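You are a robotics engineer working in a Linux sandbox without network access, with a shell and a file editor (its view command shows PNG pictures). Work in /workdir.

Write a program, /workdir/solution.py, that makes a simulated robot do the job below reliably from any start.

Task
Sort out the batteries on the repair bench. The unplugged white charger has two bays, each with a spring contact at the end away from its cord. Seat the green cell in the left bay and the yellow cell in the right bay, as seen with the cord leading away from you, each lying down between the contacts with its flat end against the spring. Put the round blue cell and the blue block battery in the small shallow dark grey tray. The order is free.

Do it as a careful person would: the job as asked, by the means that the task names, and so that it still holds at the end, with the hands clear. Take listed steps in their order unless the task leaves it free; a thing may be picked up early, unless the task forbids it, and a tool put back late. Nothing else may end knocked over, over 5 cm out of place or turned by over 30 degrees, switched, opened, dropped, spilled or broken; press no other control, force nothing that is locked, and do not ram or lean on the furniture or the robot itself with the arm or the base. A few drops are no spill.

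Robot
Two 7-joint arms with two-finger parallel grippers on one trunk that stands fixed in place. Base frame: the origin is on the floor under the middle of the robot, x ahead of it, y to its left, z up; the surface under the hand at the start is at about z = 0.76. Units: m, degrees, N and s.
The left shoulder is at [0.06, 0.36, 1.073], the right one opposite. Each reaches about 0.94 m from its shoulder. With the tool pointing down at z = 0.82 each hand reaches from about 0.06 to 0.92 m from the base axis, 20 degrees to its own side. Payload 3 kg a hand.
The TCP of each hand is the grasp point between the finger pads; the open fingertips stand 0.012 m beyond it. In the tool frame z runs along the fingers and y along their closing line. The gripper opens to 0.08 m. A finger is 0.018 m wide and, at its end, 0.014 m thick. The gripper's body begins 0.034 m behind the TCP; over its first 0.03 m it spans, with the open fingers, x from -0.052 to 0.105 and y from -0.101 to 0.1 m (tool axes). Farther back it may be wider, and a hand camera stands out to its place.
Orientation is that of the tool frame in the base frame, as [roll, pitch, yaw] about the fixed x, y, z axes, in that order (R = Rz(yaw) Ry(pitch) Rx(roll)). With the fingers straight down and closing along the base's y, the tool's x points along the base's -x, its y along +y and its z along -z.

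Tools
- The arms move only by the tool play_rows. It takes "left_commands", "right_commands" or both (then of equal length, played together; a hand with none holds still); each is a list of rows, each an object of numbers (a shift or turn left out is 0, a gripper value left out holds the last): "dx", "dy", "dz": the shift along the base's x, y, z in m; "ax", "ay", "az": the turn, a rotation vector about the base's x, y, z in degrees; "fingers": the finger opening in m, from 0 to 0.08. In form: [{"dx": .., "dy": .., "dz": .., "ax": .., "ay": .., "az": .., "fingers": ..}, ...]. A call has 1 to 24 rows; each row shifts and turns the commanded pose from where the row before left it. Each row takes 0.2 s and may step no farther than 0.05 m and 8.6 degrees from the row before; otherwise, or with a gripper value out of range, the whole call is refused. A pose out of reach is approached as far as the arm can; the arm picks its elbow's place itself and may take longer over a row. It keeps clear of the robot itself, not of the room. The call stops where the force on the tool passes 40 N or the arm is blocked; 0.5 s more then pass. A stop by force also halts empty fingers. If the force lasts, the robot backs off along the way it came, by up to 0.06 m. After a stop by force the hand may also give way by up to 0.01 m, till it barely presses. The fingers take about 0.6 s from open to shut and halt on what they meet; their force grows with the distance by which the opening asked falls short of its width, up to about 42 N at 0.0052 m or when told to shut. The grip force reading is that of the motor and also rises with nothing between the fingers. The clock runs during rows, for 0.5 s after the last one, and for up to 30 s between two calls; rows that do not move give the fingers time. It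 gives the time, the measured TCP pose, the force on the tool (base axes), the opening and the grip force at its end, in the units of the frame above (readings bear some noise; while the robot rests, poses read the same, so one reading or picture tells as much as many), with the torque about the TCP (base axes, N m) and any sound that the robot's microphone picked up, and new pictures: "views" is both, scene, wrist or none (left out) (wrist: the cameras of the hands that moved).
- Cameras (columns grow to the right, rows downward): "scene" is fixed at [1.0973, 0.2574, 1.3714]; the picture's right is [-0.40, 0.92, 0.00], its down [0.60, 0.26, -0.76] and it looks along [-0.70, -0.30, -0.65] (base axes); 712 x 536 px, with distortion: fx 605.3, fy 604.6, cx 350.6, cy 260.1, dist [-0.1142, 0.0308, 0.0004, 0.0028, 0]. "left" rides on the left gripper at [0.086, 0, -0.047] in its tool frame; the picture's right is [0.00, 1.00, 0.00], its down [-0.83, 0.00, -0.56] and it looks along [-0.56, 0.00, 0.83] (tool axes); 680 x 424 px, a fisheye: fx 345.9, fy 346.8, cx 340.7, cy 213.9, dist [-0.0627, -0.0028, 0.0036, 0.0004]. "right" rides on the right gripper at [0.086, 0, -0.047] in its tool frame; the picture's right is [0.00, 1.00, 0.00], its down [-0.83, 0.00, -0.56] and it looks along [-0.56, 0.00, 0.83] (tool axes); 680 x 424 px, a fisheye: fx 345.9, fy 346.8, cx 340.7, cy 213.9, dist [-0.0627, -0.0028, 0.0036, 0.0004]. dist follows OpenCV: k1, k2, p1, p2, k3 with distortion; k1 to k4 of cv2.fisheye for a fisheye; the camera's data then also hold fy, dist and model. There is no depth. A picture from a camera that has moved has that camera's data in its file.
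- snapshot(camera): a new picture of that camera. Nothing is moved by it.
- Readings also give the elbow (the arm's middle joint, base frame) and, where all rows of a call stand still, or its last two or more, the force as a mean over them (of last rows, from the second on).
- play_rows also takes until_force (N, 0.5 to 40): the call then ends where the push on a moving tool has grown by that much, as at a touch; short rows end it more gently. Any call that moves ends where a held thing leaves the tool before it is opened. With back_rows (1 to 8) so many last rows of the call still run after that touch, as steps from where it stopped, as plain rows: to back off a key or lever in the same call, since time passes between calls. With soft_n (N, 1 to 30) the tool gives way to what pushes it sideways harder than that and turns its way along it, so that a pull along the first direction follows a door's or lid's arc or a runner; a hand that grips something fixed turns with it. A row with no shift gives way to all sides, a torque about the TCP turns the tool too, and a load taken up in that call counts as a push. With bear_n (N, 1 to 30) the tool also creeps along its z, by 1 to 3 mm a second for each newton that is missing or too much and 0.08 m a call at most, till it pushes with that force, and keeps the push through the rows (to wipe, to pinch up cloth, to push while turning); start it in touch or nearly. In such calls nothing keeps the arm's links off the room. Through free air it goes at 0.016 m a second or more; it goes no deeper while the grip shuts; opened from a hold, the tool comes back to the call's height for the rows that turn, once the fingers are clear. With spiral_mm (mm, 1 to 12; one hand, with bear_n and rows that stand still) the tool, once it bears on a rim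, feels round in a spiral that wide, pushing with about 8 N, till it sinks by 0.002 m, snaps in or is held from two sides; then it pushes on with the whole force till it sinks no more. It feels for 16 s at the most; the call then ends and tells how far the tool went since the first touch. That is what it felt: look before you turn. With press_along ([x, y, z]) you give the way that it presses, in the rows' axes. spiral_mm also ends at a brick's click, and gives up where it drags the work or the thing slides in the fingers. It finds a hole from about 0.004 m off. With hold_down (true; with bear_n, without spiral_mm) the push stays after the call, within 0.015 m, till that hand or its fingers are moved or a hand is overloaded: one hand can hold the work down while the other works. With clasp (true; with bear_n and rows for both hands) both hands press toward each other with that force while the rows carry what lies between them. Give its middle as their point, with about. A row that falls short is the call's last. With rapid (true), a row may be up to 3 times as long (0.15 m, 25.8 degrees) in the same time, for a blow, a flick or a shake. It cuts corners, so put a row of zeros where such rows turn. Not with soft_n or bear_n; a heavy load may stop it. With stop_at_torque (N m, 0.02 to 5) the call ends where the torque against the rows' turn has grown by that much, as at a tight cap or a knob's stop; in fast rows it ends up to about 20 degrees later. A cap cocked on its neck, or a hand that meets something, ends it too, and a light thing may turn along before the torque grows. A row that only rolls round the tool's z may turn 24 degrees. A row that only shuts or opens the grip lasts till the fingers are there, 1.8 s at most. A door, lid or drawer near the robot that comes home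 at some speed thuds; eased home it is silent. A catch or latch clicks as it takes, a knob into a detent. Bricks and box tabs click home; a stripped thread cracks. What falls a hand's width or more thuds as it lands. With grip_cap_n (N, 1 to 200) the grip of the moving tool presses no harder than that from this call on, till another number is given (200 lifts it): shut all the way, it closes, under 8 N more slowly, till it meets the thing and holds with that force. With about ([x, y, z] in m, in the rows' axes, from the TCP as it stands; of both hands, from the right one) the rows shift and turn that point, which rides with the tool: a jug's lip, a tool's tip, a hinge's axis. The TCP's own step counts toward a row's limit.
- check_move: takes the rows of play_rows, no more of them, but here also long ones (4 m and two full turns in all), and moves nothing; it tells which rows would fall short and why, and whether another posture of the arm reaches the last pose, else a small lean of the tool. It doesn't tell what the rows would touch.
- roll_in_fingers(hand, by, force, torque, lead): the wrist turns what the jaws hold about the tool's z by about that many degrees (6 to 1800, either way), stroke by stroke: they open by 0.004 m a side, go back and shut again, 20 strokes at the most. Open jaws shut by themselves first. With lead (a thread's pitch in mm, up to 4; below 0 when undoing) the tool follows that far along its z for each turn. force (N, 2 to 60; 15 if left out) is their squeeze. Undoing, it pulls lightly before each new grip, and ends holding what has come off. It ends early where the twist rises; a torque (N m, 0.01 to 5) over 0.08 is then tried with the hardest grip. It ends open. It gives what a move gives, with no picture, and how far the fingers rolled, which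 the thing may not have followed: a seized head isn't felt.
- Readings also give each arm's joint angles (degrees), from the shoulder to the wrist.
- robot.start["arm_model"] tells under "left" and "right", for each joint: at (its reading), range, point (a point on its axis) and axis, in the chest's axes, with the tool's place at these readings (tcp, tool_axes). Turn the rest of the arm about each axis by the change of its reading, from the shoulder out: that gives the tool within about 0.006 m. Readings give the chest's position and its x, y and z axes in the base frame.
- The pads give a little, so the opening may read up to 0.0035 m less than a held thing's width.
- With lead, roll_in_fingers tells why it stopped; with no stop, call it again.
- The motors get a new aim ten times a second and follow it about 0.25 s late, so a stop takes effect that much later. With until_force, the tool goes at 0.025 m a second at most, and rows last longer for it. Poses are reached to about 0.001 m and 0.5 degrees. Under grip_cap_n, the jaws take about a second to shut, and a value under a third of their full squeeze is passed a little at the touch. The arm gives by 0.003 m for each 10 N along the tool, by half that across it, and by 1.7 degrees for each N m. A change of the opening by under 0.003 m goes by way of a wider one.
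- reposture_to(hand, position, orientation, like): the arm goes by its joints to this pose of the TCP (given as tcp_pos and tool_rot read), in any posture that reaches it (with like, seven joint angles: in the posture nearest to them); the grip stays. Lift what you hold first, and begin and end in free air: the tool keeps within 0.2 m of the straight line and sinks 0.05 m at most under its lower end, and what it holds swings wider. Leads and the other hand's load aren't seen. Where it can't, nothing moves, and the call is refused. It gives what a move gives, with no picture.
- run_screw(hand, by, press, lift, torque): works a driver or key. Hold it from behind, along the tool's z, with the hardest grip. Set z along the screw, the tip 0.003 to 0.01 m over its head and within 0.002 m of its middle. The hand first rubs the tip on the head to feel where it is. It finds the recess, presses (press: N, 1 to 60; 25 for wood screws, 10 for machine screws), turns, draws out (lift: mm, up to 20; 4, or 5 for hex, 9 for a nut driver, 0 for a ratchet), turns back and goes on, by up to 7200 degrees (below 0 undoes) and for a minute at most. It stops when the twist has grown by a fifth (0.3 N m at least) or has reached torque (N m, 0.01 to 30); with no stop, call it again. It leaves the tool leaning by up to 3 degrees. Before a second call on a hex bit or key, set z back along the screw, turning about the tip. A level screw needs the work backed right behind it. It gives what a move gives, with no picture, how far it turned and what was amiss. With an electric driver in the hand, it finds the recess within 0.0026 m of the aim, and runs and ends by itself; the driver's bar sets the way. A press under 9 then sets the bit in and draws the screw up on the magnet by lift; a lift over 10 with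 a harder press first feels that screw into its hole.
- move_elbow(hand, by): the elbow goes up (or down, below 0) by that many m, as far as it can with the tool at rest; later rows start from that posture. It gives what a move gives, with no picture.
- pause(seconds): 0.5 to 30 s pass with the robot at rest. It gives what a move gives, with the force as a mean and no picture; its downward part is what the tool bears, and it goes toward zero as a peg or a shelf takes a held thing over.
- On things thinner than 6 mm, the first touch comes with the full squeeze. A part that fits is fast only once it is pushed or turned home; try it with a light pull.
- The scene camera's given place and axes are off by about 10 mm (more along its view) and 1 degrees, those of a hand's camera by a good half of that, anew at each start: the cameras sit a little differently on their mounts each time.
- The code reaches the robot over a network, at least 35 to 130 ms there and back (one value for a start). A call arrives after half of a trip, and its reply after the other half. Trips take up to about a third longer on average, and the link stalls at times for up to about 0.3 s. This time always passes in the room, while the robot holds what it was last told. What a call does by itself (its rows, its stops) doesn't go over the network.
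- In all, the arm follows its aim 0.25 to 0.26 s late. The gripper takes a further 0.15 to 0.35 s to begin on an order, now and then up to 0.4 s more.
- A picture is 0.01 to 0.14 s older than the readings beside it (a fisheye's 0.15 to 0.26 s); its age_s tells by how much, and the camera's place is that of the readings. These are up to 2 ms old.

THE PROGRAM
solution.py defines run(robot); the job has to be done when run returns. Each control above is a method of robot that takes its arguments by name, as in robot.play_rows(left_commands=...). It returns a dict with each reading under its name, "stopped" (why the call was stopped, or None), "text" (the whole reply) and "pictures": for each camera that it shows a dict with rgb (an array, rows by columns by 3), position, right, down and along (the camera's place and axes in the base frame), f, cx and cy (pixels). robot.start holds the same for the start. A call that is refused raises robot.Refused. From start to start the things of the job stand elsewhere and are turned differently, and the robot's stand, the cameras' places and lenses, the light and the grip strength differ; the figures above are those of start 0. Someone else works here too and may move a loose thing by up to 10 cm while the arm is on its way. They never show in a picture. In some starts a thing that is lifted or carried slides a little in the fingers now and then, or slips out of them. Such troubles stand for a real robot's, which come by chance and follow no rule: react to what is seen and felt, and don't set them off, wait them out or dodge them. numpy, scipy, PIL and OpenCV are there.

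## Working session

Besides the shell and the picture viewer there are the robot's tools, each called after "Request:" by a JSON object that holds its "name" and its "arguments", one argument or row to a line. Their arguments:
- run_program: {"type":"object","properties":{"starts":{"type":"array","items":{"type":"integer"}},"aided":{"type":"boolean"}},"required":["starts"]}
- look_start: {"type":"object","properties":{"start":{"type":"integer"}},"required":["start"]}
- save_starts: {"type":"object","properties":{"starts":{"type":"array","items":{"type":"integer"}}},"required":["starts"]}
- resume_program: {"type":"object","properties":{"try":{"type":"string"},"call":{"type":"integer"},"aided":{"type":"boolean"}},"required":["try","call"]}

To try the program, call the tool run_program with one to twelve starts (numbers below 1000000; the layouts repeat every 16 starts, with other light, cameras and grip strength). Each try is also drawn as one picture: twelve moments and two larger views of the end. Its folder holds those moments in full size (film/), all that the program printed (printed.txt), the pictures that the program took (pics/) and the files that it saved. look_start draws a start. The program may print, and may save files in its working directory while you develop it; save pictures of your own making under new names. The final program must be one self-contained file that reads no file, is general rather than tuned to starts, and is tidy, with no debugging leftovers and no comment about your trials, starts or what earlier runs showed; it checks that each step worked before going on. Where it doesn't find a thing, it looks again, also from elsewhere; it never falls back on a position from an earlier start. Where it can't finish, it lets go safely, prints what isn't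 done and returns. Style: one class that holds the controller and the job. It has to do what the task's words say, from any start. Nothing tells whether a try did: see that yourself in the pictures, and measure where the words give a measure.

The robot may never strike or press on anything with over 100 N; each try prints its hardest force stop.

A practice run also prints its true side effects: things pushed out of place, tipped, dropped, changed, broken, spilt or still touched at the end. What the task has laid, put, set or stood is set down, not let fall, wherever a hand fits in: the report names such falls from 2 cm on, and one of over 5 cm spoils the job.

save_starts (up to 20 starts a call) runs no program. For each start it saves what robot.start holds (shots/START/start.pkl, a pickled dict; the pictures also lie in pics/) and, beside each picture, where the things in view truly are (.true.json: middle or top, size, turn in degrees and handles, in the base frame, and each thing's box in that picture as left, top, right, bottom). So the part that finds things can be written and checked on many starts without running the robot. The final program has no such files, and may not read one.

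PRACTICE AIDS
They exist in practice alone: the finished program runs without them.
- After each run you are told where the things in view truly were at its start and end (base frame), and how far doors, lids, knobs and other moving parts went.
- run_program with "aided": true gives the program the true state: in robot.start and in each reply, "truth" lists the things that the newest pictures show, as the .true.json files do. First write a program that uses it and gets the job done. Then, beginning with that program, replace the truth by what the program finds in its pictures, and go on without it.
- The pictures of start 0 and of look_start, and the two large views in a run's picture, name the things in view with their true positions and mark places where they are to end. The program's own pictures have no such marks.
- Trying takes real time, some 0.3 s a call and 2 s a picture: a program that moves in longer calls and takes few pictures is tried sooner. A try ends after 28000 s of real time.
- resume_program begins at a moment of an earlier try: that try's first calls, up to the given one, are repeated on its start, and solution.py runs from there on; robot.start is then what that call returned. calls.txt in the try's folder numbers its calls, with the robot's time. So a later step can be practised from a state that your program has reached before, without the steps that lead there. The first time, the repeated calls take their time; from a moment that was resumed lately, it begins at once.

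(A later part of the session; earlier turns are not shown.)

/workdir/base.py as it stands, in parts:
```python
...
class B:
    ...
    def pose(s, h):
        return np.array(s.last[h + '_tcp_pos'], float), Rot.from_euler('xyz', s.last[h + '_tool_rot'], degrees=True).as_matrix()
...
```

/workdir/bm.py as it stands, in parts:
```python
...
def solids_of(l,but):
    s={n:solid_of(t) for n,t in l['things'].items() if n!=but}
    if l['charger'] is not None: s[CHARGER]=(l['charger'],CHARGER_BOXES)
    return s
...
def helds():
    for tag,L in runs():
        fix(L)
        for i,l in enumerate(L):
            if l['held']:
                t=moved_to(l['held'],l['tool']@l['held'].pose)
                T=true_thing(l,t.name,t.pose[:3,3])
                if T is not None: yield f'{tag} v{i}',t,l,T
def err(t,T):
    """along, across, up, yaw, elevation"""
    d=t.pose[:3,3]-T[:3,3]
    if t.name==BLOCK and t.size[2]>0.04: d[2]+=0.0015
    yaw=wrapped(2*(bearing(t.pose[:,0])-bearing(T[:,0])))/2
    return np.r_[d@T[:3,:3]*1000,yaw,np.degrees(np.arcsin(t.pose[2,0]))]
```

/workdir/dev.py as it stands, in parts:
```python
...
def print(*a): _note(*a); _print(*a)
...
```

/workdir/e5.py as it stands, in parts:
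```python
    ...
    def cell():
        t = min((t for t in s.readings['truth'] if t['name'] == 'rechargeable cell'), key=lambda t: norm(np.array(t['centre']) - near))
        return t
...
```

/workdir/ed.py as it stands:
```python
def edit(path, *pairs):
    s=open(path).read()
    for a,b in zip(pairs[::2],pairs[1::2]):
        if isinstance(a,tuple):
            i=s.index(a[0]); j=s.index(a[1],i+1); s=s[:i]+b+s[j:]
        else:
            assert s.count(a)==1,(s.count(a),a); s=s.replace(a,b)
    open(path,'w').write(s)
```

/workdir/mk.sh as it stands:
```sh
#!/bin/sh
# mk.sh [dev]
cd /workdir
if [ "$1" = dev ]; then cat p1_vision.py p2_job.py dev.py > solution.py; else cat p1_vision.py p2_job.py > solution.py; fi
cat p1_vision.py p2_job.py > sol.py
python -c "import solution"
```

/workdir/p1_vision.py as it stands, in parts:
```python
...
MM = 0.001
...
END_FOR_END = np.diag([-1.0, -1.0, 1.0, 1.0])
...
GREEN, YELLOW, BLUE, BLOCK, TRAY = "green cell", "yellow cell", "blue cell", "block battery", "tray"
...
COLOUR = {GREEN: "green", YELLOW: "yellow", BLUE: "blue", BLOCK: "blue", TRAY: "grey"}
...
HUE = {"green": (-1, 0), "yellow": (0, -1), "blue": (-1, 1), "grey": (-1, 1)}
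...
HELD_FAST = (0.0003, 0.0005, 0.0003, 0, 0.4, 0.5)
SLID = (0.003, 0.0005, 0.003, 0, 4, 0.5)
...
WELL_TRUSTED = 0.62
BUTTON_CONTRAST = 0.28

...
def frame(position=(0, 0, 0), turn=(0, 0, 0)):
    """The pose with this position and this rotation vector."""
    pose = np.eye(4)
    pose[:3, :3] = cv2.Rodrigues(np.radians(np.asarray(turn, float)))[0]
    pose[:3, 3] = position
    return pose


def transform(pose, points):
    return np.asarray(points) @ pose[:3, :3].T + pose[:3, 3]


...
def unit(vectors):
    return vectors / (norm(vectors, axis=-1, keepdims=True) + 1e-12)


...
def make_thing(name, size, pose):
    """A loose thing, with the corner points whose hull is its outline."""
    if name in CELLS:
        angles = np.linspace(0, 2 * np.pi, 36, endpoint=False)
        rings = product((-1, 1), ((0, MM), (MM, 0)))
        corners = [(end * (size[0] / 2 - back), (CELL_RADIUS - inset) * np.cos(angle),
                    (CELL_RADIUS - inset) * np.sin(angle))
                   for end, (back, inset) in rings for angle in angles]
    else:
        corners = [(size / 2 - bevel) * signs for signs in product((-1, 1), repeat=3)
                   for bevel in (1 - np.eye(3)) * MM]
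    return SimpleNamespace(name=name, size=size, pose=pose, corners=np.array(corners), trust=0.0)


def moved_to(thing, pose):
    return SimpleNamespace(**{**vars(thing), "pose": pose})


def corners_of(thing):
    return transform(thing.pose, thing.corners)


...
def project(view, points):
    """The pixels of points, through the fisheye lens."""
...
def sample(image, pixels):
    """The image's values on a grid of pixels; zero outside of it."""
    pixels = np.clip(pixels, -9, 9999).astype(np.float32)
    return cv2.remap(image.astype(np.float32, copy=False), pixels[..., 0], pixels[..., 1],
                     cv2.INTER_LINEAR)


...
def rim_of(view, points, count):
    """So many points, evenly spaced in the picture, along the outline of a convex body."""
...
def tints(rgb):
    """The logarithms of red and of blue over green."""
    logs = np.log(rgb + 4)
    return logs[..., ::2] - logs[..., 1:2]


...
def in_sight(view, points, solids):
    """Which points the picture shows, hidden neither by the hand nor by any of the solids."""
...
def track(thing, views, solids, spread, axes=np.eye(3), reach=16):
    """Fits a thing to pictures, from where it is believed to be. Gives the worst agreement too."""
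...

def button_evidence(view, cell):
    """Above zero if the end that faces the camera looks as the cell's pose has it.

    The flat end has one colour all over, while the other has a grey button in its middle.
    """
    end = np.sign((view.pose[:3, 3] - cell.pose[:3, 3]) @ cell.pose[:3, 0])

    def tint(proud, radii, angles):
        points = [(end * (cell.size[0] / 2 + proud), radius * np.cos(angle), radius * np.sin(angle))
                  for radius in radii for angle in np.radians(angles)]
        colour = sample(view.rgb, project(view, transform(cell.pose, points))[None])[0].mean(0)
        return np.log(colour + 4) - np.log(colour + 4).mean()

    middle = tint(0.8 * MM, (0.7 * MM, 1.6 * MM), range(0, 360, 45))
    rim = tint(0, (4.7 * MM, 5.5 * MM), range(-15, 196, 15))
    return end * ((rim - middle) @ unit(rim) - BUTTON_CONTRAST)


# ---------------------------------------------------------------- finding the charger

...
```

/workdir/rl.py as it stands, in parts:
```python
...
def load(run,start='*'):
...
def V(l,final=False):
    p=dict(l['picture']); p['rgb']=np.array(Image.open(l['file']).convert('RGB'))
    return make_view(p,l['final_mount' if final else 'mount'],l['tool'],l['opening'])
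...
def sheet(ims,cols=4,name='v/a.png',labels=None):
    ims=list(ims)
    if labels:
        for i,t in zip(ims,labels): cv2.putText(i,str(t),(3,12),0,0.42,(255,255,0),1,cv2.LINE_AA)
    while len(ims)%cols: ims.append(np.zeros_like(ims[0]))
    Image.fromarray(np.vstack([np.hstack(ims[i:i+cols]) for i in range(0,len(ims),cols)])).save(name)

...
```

View /workdir/v/a.png

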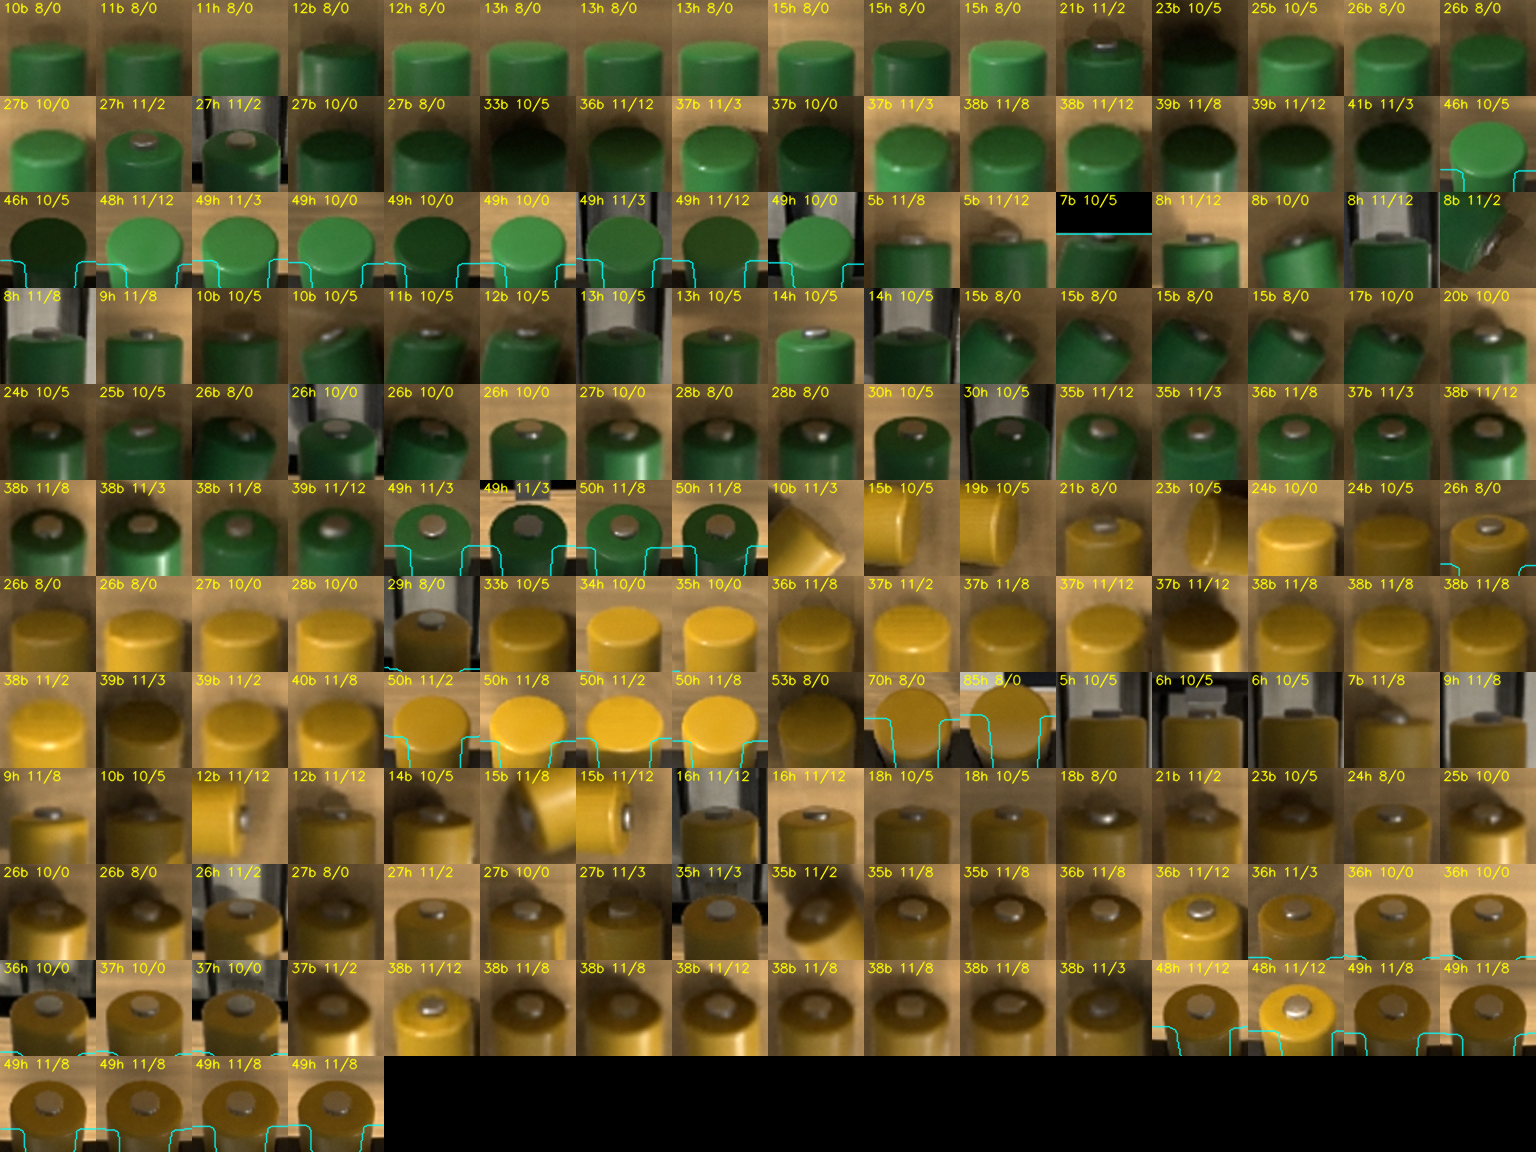

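```bash
cd /workdir && cat > q5.py <<'E'
from bm import *
D=pickle.load(open('pol.pkl','rb'))
def stat(view,cell):
    eye=transform(inv(cell.pose),view.pose[:3,3]); end=np.sign(eye[0])
    face=np.array([end*cell.size[0]/2,0,0]); sight=unit(eye-face)
    across=unit(np.cross(sight,(1,0,0)))
    dots=np.array([(0,y,z) for y,z in product((-.8,0,.8),(-1.5,0,1.5))])*MM
    dots=dots[:,1:2]*across+dots[:,2:]*np.cross(across,(1,0,0))
    pts=[face+dots+o for o in(-4.8*MM*across,(end*MM,0,0),4.8*MM*across)]
    l,m,r=tints(sample(view.rgb,project(view,transform(cell.pose,pts))).mean(1))
    return end,np.degrees(np.arcsin(end*sight[0])),min(norm(l-m),norm(r-m)), min(l@HUE[COLOUR[cell.name]],r@HUE[COLOUR[cell.name]])-m@HUE[COLOUR[cell.name]]
import collections
for shift in (0,-1,1,-2,2):
  R=collections.defaultdict(list)
  for tag,c,l,k in D:
    v=V(l); e,a,s,s2=stat(v,moved_to(c,c.pose@frame((shift*MM*np.sign(transform(inv(c.pose),v.pose[:3,3])[0]),0,0))))
    run,vi=tag.split(); vi=int(vi[1:])
    if (run=='11/2' and c.name==GREEN and vi>=40) or (run=='8/0' and c.name==YELLOW and vi>=143): e=-e
    if a>=12: R[c.name,e,0 if a<20 else 20 if a<30 else 30].append((s,s2))
  print('shift',shift)
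  for k in sorted(R):
    x=np.array(R[k]); print(k,len(x),'norm',np.round(np.percentile(x[:,0],(0,10,50,90,100)),2),'hue',np.round(np.percentile(x[:,1],(0,10,50,90,100)),2))
E
python q5.py
```

```text
shift 0
('green cell', -1.0, 0) 7 norm [0.11 0.12 0.17 0.19 0.2 ] hue [0.11 0.12 0.16 0.18 0.18]
('green cell', -1.0, 20) 7 norm [0.01 0.03 0.04 0.07 0.08] hue [-0.07 -0.07 -0.05 -0.03 -0.02]
('green cell', -1.0, 30) 20 norm [0.01 0.01 0.03 0.06 0.07] hue [-0.13 -0.08 -0.03 -0.01  0.04]
('green cell', 1.0, 0) 10 norm [0.25 0.26 0.49 0.55 0.65] hue [0.18 0.18 0.26 0.35 0.35]
('green cell', 1.0, 20) 12 norm [0.46 0.51 0.6  0.85 0.88] hue [0.29 0.33 0.45 0.62 0.72]
('green cell', 1.0, 30) 15 norm [0.64 0.75 0.87 0.94 0.99] hue [0.36 0.41 0.67 0.8  0.84]
('yellow cell', -1.0, 0) 3 norm [0.02 0.04 0.09 0.42 0.51] hue [0.02 0.04 0.09 0.42 0.5 ]
('yellow cell', -1.0, 20) 8 norm [0.01 0.02 0.07 0.85 0.99] hue [-0.14 -0.13 -0.08  0.85  0.98]
('yellow cell', -1.0, 30) 22 norm [0.   0.01 0.06 0.09 0.21] hue [-0.36 -0.19 -0.09 -0.05  0.07]
('yellow cell', 1.0, 0) 8 norm [0.31 0.4  0.6  0.87 0.95] hue [0.29 0.39 0.59 0.86 0.94]
('yellow cell', 1.0, 20) 13 norm [0.06 0.58 0.72 0.98 1.03] hue [-0.12  0.56  0.71  0.97  1.02]
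('yellow cell', 1.0, 30) 29 norm [0.59 0.82 0.96 1.23 1.4 ] hue [0.58 0.8  0.96 1.22 1.4 ]
shift -1
('green cell', -1.0, 0) 8 norm [0.09 0.09 0.12 0.15 0.15] hue [0.09 0.09 0.12 0.13 0.14]
('green cell', -1.0, 20) 7 norm [0.02 0.02 0.04 0.06 0.08] hue [-0.04 -0.03 -0.02  0.03  0.07]
('green cell', -1.0, 30) 20 norm [0.01 0.01 0.02 0.07 0.1 ] hue [-0.09 -0.05 -0.01  0.01  0.06]
('green cell', 1.0, 0) 10 norm [0.29 0.31 0.63 0.76 0.77] hue [0.21 0.25 0.42 0.5  0.54]
('green cell', 1.0, 20) 13 norm [0.57 0.58 0.69 0.87 0.95] hue [0.24 0.31 0.46 0.64 0.69]
('green cell', 1.0, 30) 15 norm [0.73 0.76 0.87 1.   1.01] hue [0.43 0.45 0.66 0.77 0.78]
('yellow cell', -1.0, 0) 3 norm [0.08 0.11 0.22 0.83 0.98] hue [0.08 0.11 0.22 0.81 0.96]
('yellow cell', -1.0, 20) 8 norm [0.   0.   0.04 1.08 1.2 ] hue [-0.14 -0.13 -0.07  1.07  1.18]
('yellow cell', -1.0, 30) 22 norm [0.   0.01 0.05 0.1  0.22] hue [-0.37 -0.2  -0.08  0.    0.04]
('yellow cell', 1.0, 0) 9 norm [0.41 0.64 1.   1.08 1.09] hue [0.4  0.63 0.99 1.07 1.07]
('yellow cell', 1.0, 20) 13 norm [0.02 0.62 0.99 1.18 1.25] hue [-0.04  0.6   0.98  1.17  1.24]
('yellow cell', 1.0, 30) 29 norm [0.87 0.92 1.06 1.29 1.5 ] hue [0.84 0.9  1.05 1.28 1.49]
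shift 1
('green cell', -1.0, 0) 6 norm [0.12 0.12 0.15 0.16 0.16] hue [0.1  0.1  0.13 0.14 0.14]
('green cell', -1.0, 20) 7 norm [0.01 0.03 0.07 0.11 0.12] hue [-0.12 -0.12 -0.09 -0.04 -0.02]
('green cell', -1.0, 30) 20 norm [0.01 0.03 0.07 0.17 0.21] hue [-0.31 -0.21 -0.11 -0.06 -0.02]
('green cell', 1.0, 0) 10 norm [0.03 0.04 0.1  0.16 0.17] hue [0.02 0.03 0.06 0.11 0.15]
('green cell', 1.0, 20) 14 norm [0.15 0.2  0.3  0.4  0.42] hue [0.13 0.19 0.27 0.33 0.35]
('green cell', 1.0, 30) 13 norm [0.41 0.49 0.62 0.73 0.75] hue [0.22 0.25 0.49 0.62 0.68]
('yellow cell', -1.0, 0) 3 norm [0.03 0.04 0.11 0.12 0.12] hue [0.02 0.04 0.11 0.12 0.12]
('yellow cell', -1.0, 20) 8 norm [0.02 0.04 0.09 0.38 0.45] hue [-0.17 -0.15 -0.11  0.38  0.44]
('yellow cell', -1.0, 30) 22 norm [0.   0.04 0.17 0.24 0.27] hue [-0.36 -0.33 -0.22 -0.11 -0.09]
('yellow cell', 1.0, 0) 7 norm [0.07 0.09 0.17 0.29 0.34] hue [-0.12 -0.01  0.17  0.29  0.33]
('yellow cell', 1.0, 20) 13 norm [0.08 0.08 0.24 0.42 0.43] hue [-0.18  0.08  0.23  0.41  0.42]
('yellow cell', 1.0, 30) 29 norm [0.11 0.45 0.59 0.93 1.07] hue [0.1  0.44 0.57 0.92 1.06]
shift -2
('green cell', -1.0, 0) 8 norm [0.14 0.14 0.16 0.2  0.27] hue [0.06 0.09 0.14 0.16 0.16]
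('green cell', -1.0, 20) 7 norm [0.02 0.02 0.05 0.11 0.17] hue [-0.1  -0.1  -0.04  0.06  0.17]
('green cell', -1.0, 30) 20 norm [0.01 0.01 0.03 0.07 0.1 ] hue [-0.1  -0.06 -0.01  0.03  0.05]
('green cell', 1.0, 0) 10 norm [0.18 0.18 0.44 0.48 0.53] hue [0.11 0.16 0.32 0.42 0.45]
('green cell', 1.0, 20) 13 norm [0.31 0.4  0.61 0.67 0.76] hue [0.22 0.28 0.36 0.46 0.46]
('green cell', 1.0, 30) 15 norm [0.64 0.65 0.76 0.88 0.92] hue [0.38 0.4  0.56 0.68 0.73]
('yellow cell', -1.0, 0) 3 norm [0.11 0.12 0.17 0.83 0.99] hue [0.1  0.12 0.17 0.81 0.97]
('yellow cell', -1.0, 20) 8 norm [0.   0.01 0.1  0.97 1.1 ] hue [-0.51 -0.28 -0.15  0.97  1.09]
('yellow cell', -1.0, 30) 22 norm [0.01 0.02 0.05 0.14 0.25] hue [-0.39 -0.23 -0.13 -0.03  0.11]
('yellow cell', 1.0, 0) 9 norm [0.22 0.26 0.58 0.69 0.8 ] hue [0.22 0.26 0.58 0.69 0.8 ]
('yellow cell', 1.0, 20) 13 norm [0.1  0.39 0.82 1.   1.02] hue [-0.1   0.39  0.82  0.99  1.01]
('yellow cell', 1.0, 30) 29 norm [0.74 0.82 1.05 1.2  1.35] hue [0.73 0.81 1.04 1.19 1.35]
shift 2
('green cell', -1.0, 0) 3 norm [0.   0.01 0.01 0.01 0.01] hue [0.   0.   0.   0.01 0.01]
('green cell', -1.0, 20) 7 norm [0.01 0.02 0.04 0.07 0.11] hue [-0.06 -0.05 -0.03  0.01  0.01]
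('green cell', -1.0, 30) 20 norm [0.06 0.13 0.17 0.24 0.32] hue [-0.31 -0.29 -0.2  -0.15 -0.06]
('green cell', 1.0, 0) 9 norm [0.01 0.01 0.02 0.05 0.07] hue [-0.04 -0.03  0.    0.03  0.03]
('green cell', 1.0, 20) 13 norm [0.03 0.04 0.08 0.14 0.16] hue [0.01 0.03 0.07 0.09 0.13]
('green cell', 1.0, 30) 13 norm [0.06 0.09 0.18 0.46 0.48] hue [0.06 0.07 0.11 0.41 0.43]
('yellow cell', -1.0, 0) 3 norm [0.   0.01 0.01 0.04 0.05] hue [-0.07 -0.06 -0.02 -0.    0.  ]
('yellow cell', -1.0, 20) 8 norm [0.01 0.02 0.04 0.06 0.07] hue [-0.09 -0.08 -0.04  0.04  0.07]
('yellow cell', -1.0, 30) 22 norm [0.08 0.1  0.23 0.28 0.29] hue [-0.63 -0.4  -0.31 -0.24 -0.21]
('yellow cell', 1.0, 0) 8 norm [0.01 0.01 0.02 0.04 0.04] hue [-0.14 -0.1  -0.    0.02  0.03]
('yellow cell', 1.0, 20) 12 norm [0.01 0.01 0.06 0.1  0.14] hue [-0.2  -0.15 -0.07  0.09  0.13]
('yellow cell', 1.0, 30) 29 norm [0.02 0.02 0.2  0.47 0.57] hue [-0.21 -0.02  0.11  0.46  0.57]
```

```bash
cd /workdir && python - <<'E'
from ed import edit
edit('p1_vision.py',("def button_evidence(","# ---------------------------------------------------------------- finding the charger"),'''def button_evidence(view, cell, solids):
    """From -1 to 1: whether the end that faces the camera looks as the cell's pose has it.

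    The flat end has one colour all over, while the other has a grey button in its middle.
    """
    eye = transform(inv(cell.pose), view.pose[:3, 3])
    out = np.array([np.sign(eye[0]), 0, 0])
    face = out * cell.size[0] / 2
    across = unit(np.cross(eye, out))
    spot = np.array([face + (a * across + b * np.cross(across, out)) * MM
                     for a, b in product((-0.8, 0, 0.8), (-1.5, 0, 1.5))])
    spots = np.array([spot - 4.8 * MM * across, spot + MM * out, spot + 4.8 * MM * across])
    if unit(eye - face) @ out < 0.34 or not in_sight(view, transform(cell.pose, spot), solids).all():
        return 0.0
    contrast = 0.0
    for offset in np.arange(-2, 1.1, 0.5) * MM:
        pixels = project(view, transform(cell.pose, spots + offset * out))
        left, middle, right = tints(sample(view.rgb, pixels).mean(1))
        if min((side - middle) @ HUE[COLOUR[cell.name]] for side in (left, right)) > 0:
            contrast = max(contrast, min(norm(left - middle), norm(right - middle)))
    return out[0] * np.interp(contrast, BUTTON_CONTRAST, (-1, 1))


def oriented(cell, view, solids):
    """The cell the way round that this picture and the earlier ones speak for."""
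    votes = cell.votes + button_evidence(view, cell, solids)
    cell = moved_to(cell, cell.pose @ END_FOR_END if votes < 0 else cell.pose)
    cell.votes = abs(votes)
    return cell


''',
"BUTTON_CONTRAST = 0.28","BUTTON_CONTRAST = (0.15, 0.55)",
"corners=np.array(corners), trust=0.0)","corners=np.array(corners),\n                           trust=0.0, votes=0.0)")
E
./mk.sh dev
cat > q6.py <<'E'
from bm import *
import collections
D=pickle.load(open('pol.pkl','rb')); C=collections.Counter()
for tag,c,l,k in D:
    e=button_evidence(V(l),c,solids_of(l,c.name)); C[round(e,1)]+=1
    if e and e<0.8: print(tag,c.name[:3],k,round(e,2),end='; ')
print(C)
for tag,t,l,T in helds():
    if tag[0]=='8' and l['where'][-2]!='insert': continue
    v=V(l); so=solids_of(l,t.name)
    (fast,kept),(score,f)=[track(t,[v],so,sp,l['tool'][:3,:3],r) for sp,r in((HELD_FAST,8),(SLID,40))]
    vis=in_sight(v,rim_of(v,corners_of(t),120),so).mean()
    if l['where'][-2]=='insert' or fast<score-.08 or fast<.8:
        print(f"{tag:10}{t.name[:4]} {l['where'][-2][:4]} pitch {np.degrees(np.arcsin(l['held'].pose[2,0])):3.0f} vis {vis:.2f} prior",np.round(err(t,T)[[0,2,4]],1),f'fast {fast:.2f} slid {score:.2f}',np.round(err(f,T)[[0,2,4]],1))
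E
OMP_NUM_THREADS=1 python q6.py
```

```text
8/0 v145 yel bench -1.0; 11/2 v42 gre bench -1.0; 8/0 v146 yel hand -1.0; 8/0 v147 yel hand -1.0; 11/2 v43 gre hand -1.0; 11/2 v44 gre hand -1.0; Counter({1.0: 120, 0.0: 86, -1.0: 6, 0.9: 1})
10/0 v45  gree inse pitch  18 vis 0.35 prior [-0.2  0.7  0.2] fast 0.94 slid 0.97 [1.4 3.2 3.2]
10/0 v64  yell inse pitch  10 vis 0.29 prior [ 0.7  1.  -0.1] fast 0.85 slid 0.94 [0.8 1.4 0.8]
10/5 v31  bloc pick pitch  -0 vis 0.40 prior [-2.3 -0.4 -0. ] fast 0.83 slid 0.94 [-1.7 -1.6  3.4]
10/5 v47  gree inse pitch  25 vis 0.31 prior [-1.5  0.3 -0.2] fast 0.97 slid 1.00 [-1.4  0.6 -1.7]
10/5 v51  gree pick pitch -10 vis 0.47 prior [-1.4  7.6  0.6] fast 0.43 slid 0.97 [-1.6 -0.4  0.2]
10/5 v58  yell pick pitch -26 vis 0.48 prior [0.3 3.  1.8] fast 0.64 slid 0.95 [-1.6  0.5 -1.5]
10/5 v65  yell inse pitch  34 vis 0.41 prior [-2.  -1.3 -0.5] fast 0.94 slid 0.94 [-1.3  1.3  5.3]
10/5 v71  yell inse pitch  33 vis 0.44 prior [-2.4 -0.8  0. ] fast 0.91 slid 0.93 [-2.3 -1.6 -6.3]
11/12 v58 gree inse pitch  34 vis 0.51 prior [-1.3 -0.8 -0.5] fast 0.91 slid 0.91 [-3.4 -2.4  2.6]
11/12 v67 yell deli pitch  -0 vis 0.48 prior [ 0.6 -0.4  0. ] fast 0.79 slid 0.79 [-0.2  0.  -0.5]
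11/12 v73 yell inse pitch  25 vis 0.36 prior [-1.4  0.5 -0.3] fast 0.99 slid 0.97 [-1.7 -2.   4.4]
11/2 v45  gree inse pitch  18 vis 0.38 prior [ 1.2 -0.5 -0.2] fast 0.98 slid 0.98 [ 1.  -0.4 -0.4]
11/2 v58  yell inse pitch  18 vis 0.43 prior [-0.9 -0.5 -0.4] fast 0.96 slid 0.92 [-2.   0.3 -5.5]
11/3 v20  bloc pick pitch   0 vis 0.43 prior [ 2.8 -0.5  0. ] fast 0.71 slid 0.99 [ 0.8 -2.2 -4.8]
11/3 v34  gree inse pitch   0 vis 0.21 prior [-0.8 -0.7 -0.5] fast 0.00 slid 0.00 [-0.8 -0.7 -0.5]
11/3 v40  gree inse pitch   0 vis 0.26 prior [-0.5 -0.1  0.1] fast 0.88 slid 0.92 [-2.6  0.9 -0.5]
11/3 v48  yell inse pitch  11 vis 0.35 prior [ 0.4 -0.5  0. ] fast 0.96 slid 0.87 [1.9 2.  4.3]
11/8 v83  gree inse pitch  34 vis 0.47 prior [-1.1 -0.6 -0.4] fast 0.93 slid 0.96 [-3.7 -4.2 -0.1]
11/8 v91  yell inse pitch  34 vis 0.41 prior [-0.9  0.2 -0.2] fast 0.88 slid 0.89 [-1.9 -1.8  4.2]
11/8 v111 yell deli pitch  -0 vis 0.52 prior [-0.5 -0.5  0.2] fast 0.78 slid 0.78 [-0.5 -0.4  0.2]
```

```bash
cd /workdir && grep "FAILED" runs/011_start{2,12}/printed.txt | cut -c1-150; cat > q1.py <<'E'
from bm import *
ims=[];lab=[]
for st,idx in ((2,(19,21,24,28)),(12,(7,30))):
    L=load(11,st)
    for i in idx:
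        l=L[i]; v=V(l)
        im=np.clip(v.rgb*1.2,0,255).astype(np.uint8).copy()
        for t in l['things'].values():
            if (t.pose[:3,3]-v.pose[:3,3])@v.pose[:3,2]>.05:
                p=project(v,rim_of(v,corners_of(t),100)).astype(np.int32); cv2.polylines(im,[p],True,(255,0,0),1); cv2.putText(im,t.name,tuple(map(int,p[0])),0,.5,(255,255,0))
        ims.append(cv2.resize(im,(510,318))); lab.append(f'{st} v{i}')
sheet(ims,3,labels=lab)
E
python q1.py
```

```text
runs/011_start2/printed.txt:  [123s v20 c84 r] inspect block battery FAILED(915.6,-191.6,798.6 yaw 80.8 el 0.0) q 30 67 -29
runs/011_start2/printed.txt:  [133s v22 c91 r] inspect block battery FAILED(915.6,-191.6,798.6 yaw 80.8 el 0.0) q 11 60 -4
runs/011_start2/printed.txt:  [151s v25 c101 r] inspect block battery FAILED(925.4,-200.9,798.6 yaw 90.2 el 0.0) q 29 67 -29
runs/011_start2/printed.txt:  [184s v29 c116 r] inspect block battery FAILED(856.9,-177.6,798.6 yaw 96.8 el 0.0) q 19 57 -14
runs/011_start2/printed.txt:  [196s v31 c123 r] inspect block battery FAILED(840.0,-1.3,768.6 yaw 89.0 el 0.0) q 45 70 -35
runs/011_start12/printed.txt:  [41s v8 c29 r] inspect tray FAILED(811.0,-63.1,766.0 yaw 90.3 el 0.0) q 23 57 -3
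runs/011_start12/printed.txt:  [214s v31 c138 r] inspect tray FAILED(815.8,-46.7,766.0 yaw 89.9 el 0.0) q 16 56 11
runs/011_start12/printed.txt:  [239s v34 c150 r] inspect tray FAILED(862.0,-31.6,766.0 yaw 179.3 el 0.0) q 2 64 33
runs/011_start12/printed.txt:  [259s v37 c161 r] inspect tray FAILED(815.0,-60.7,766.0 yaw 85.9 el 0.0) q 23 58 -2
```

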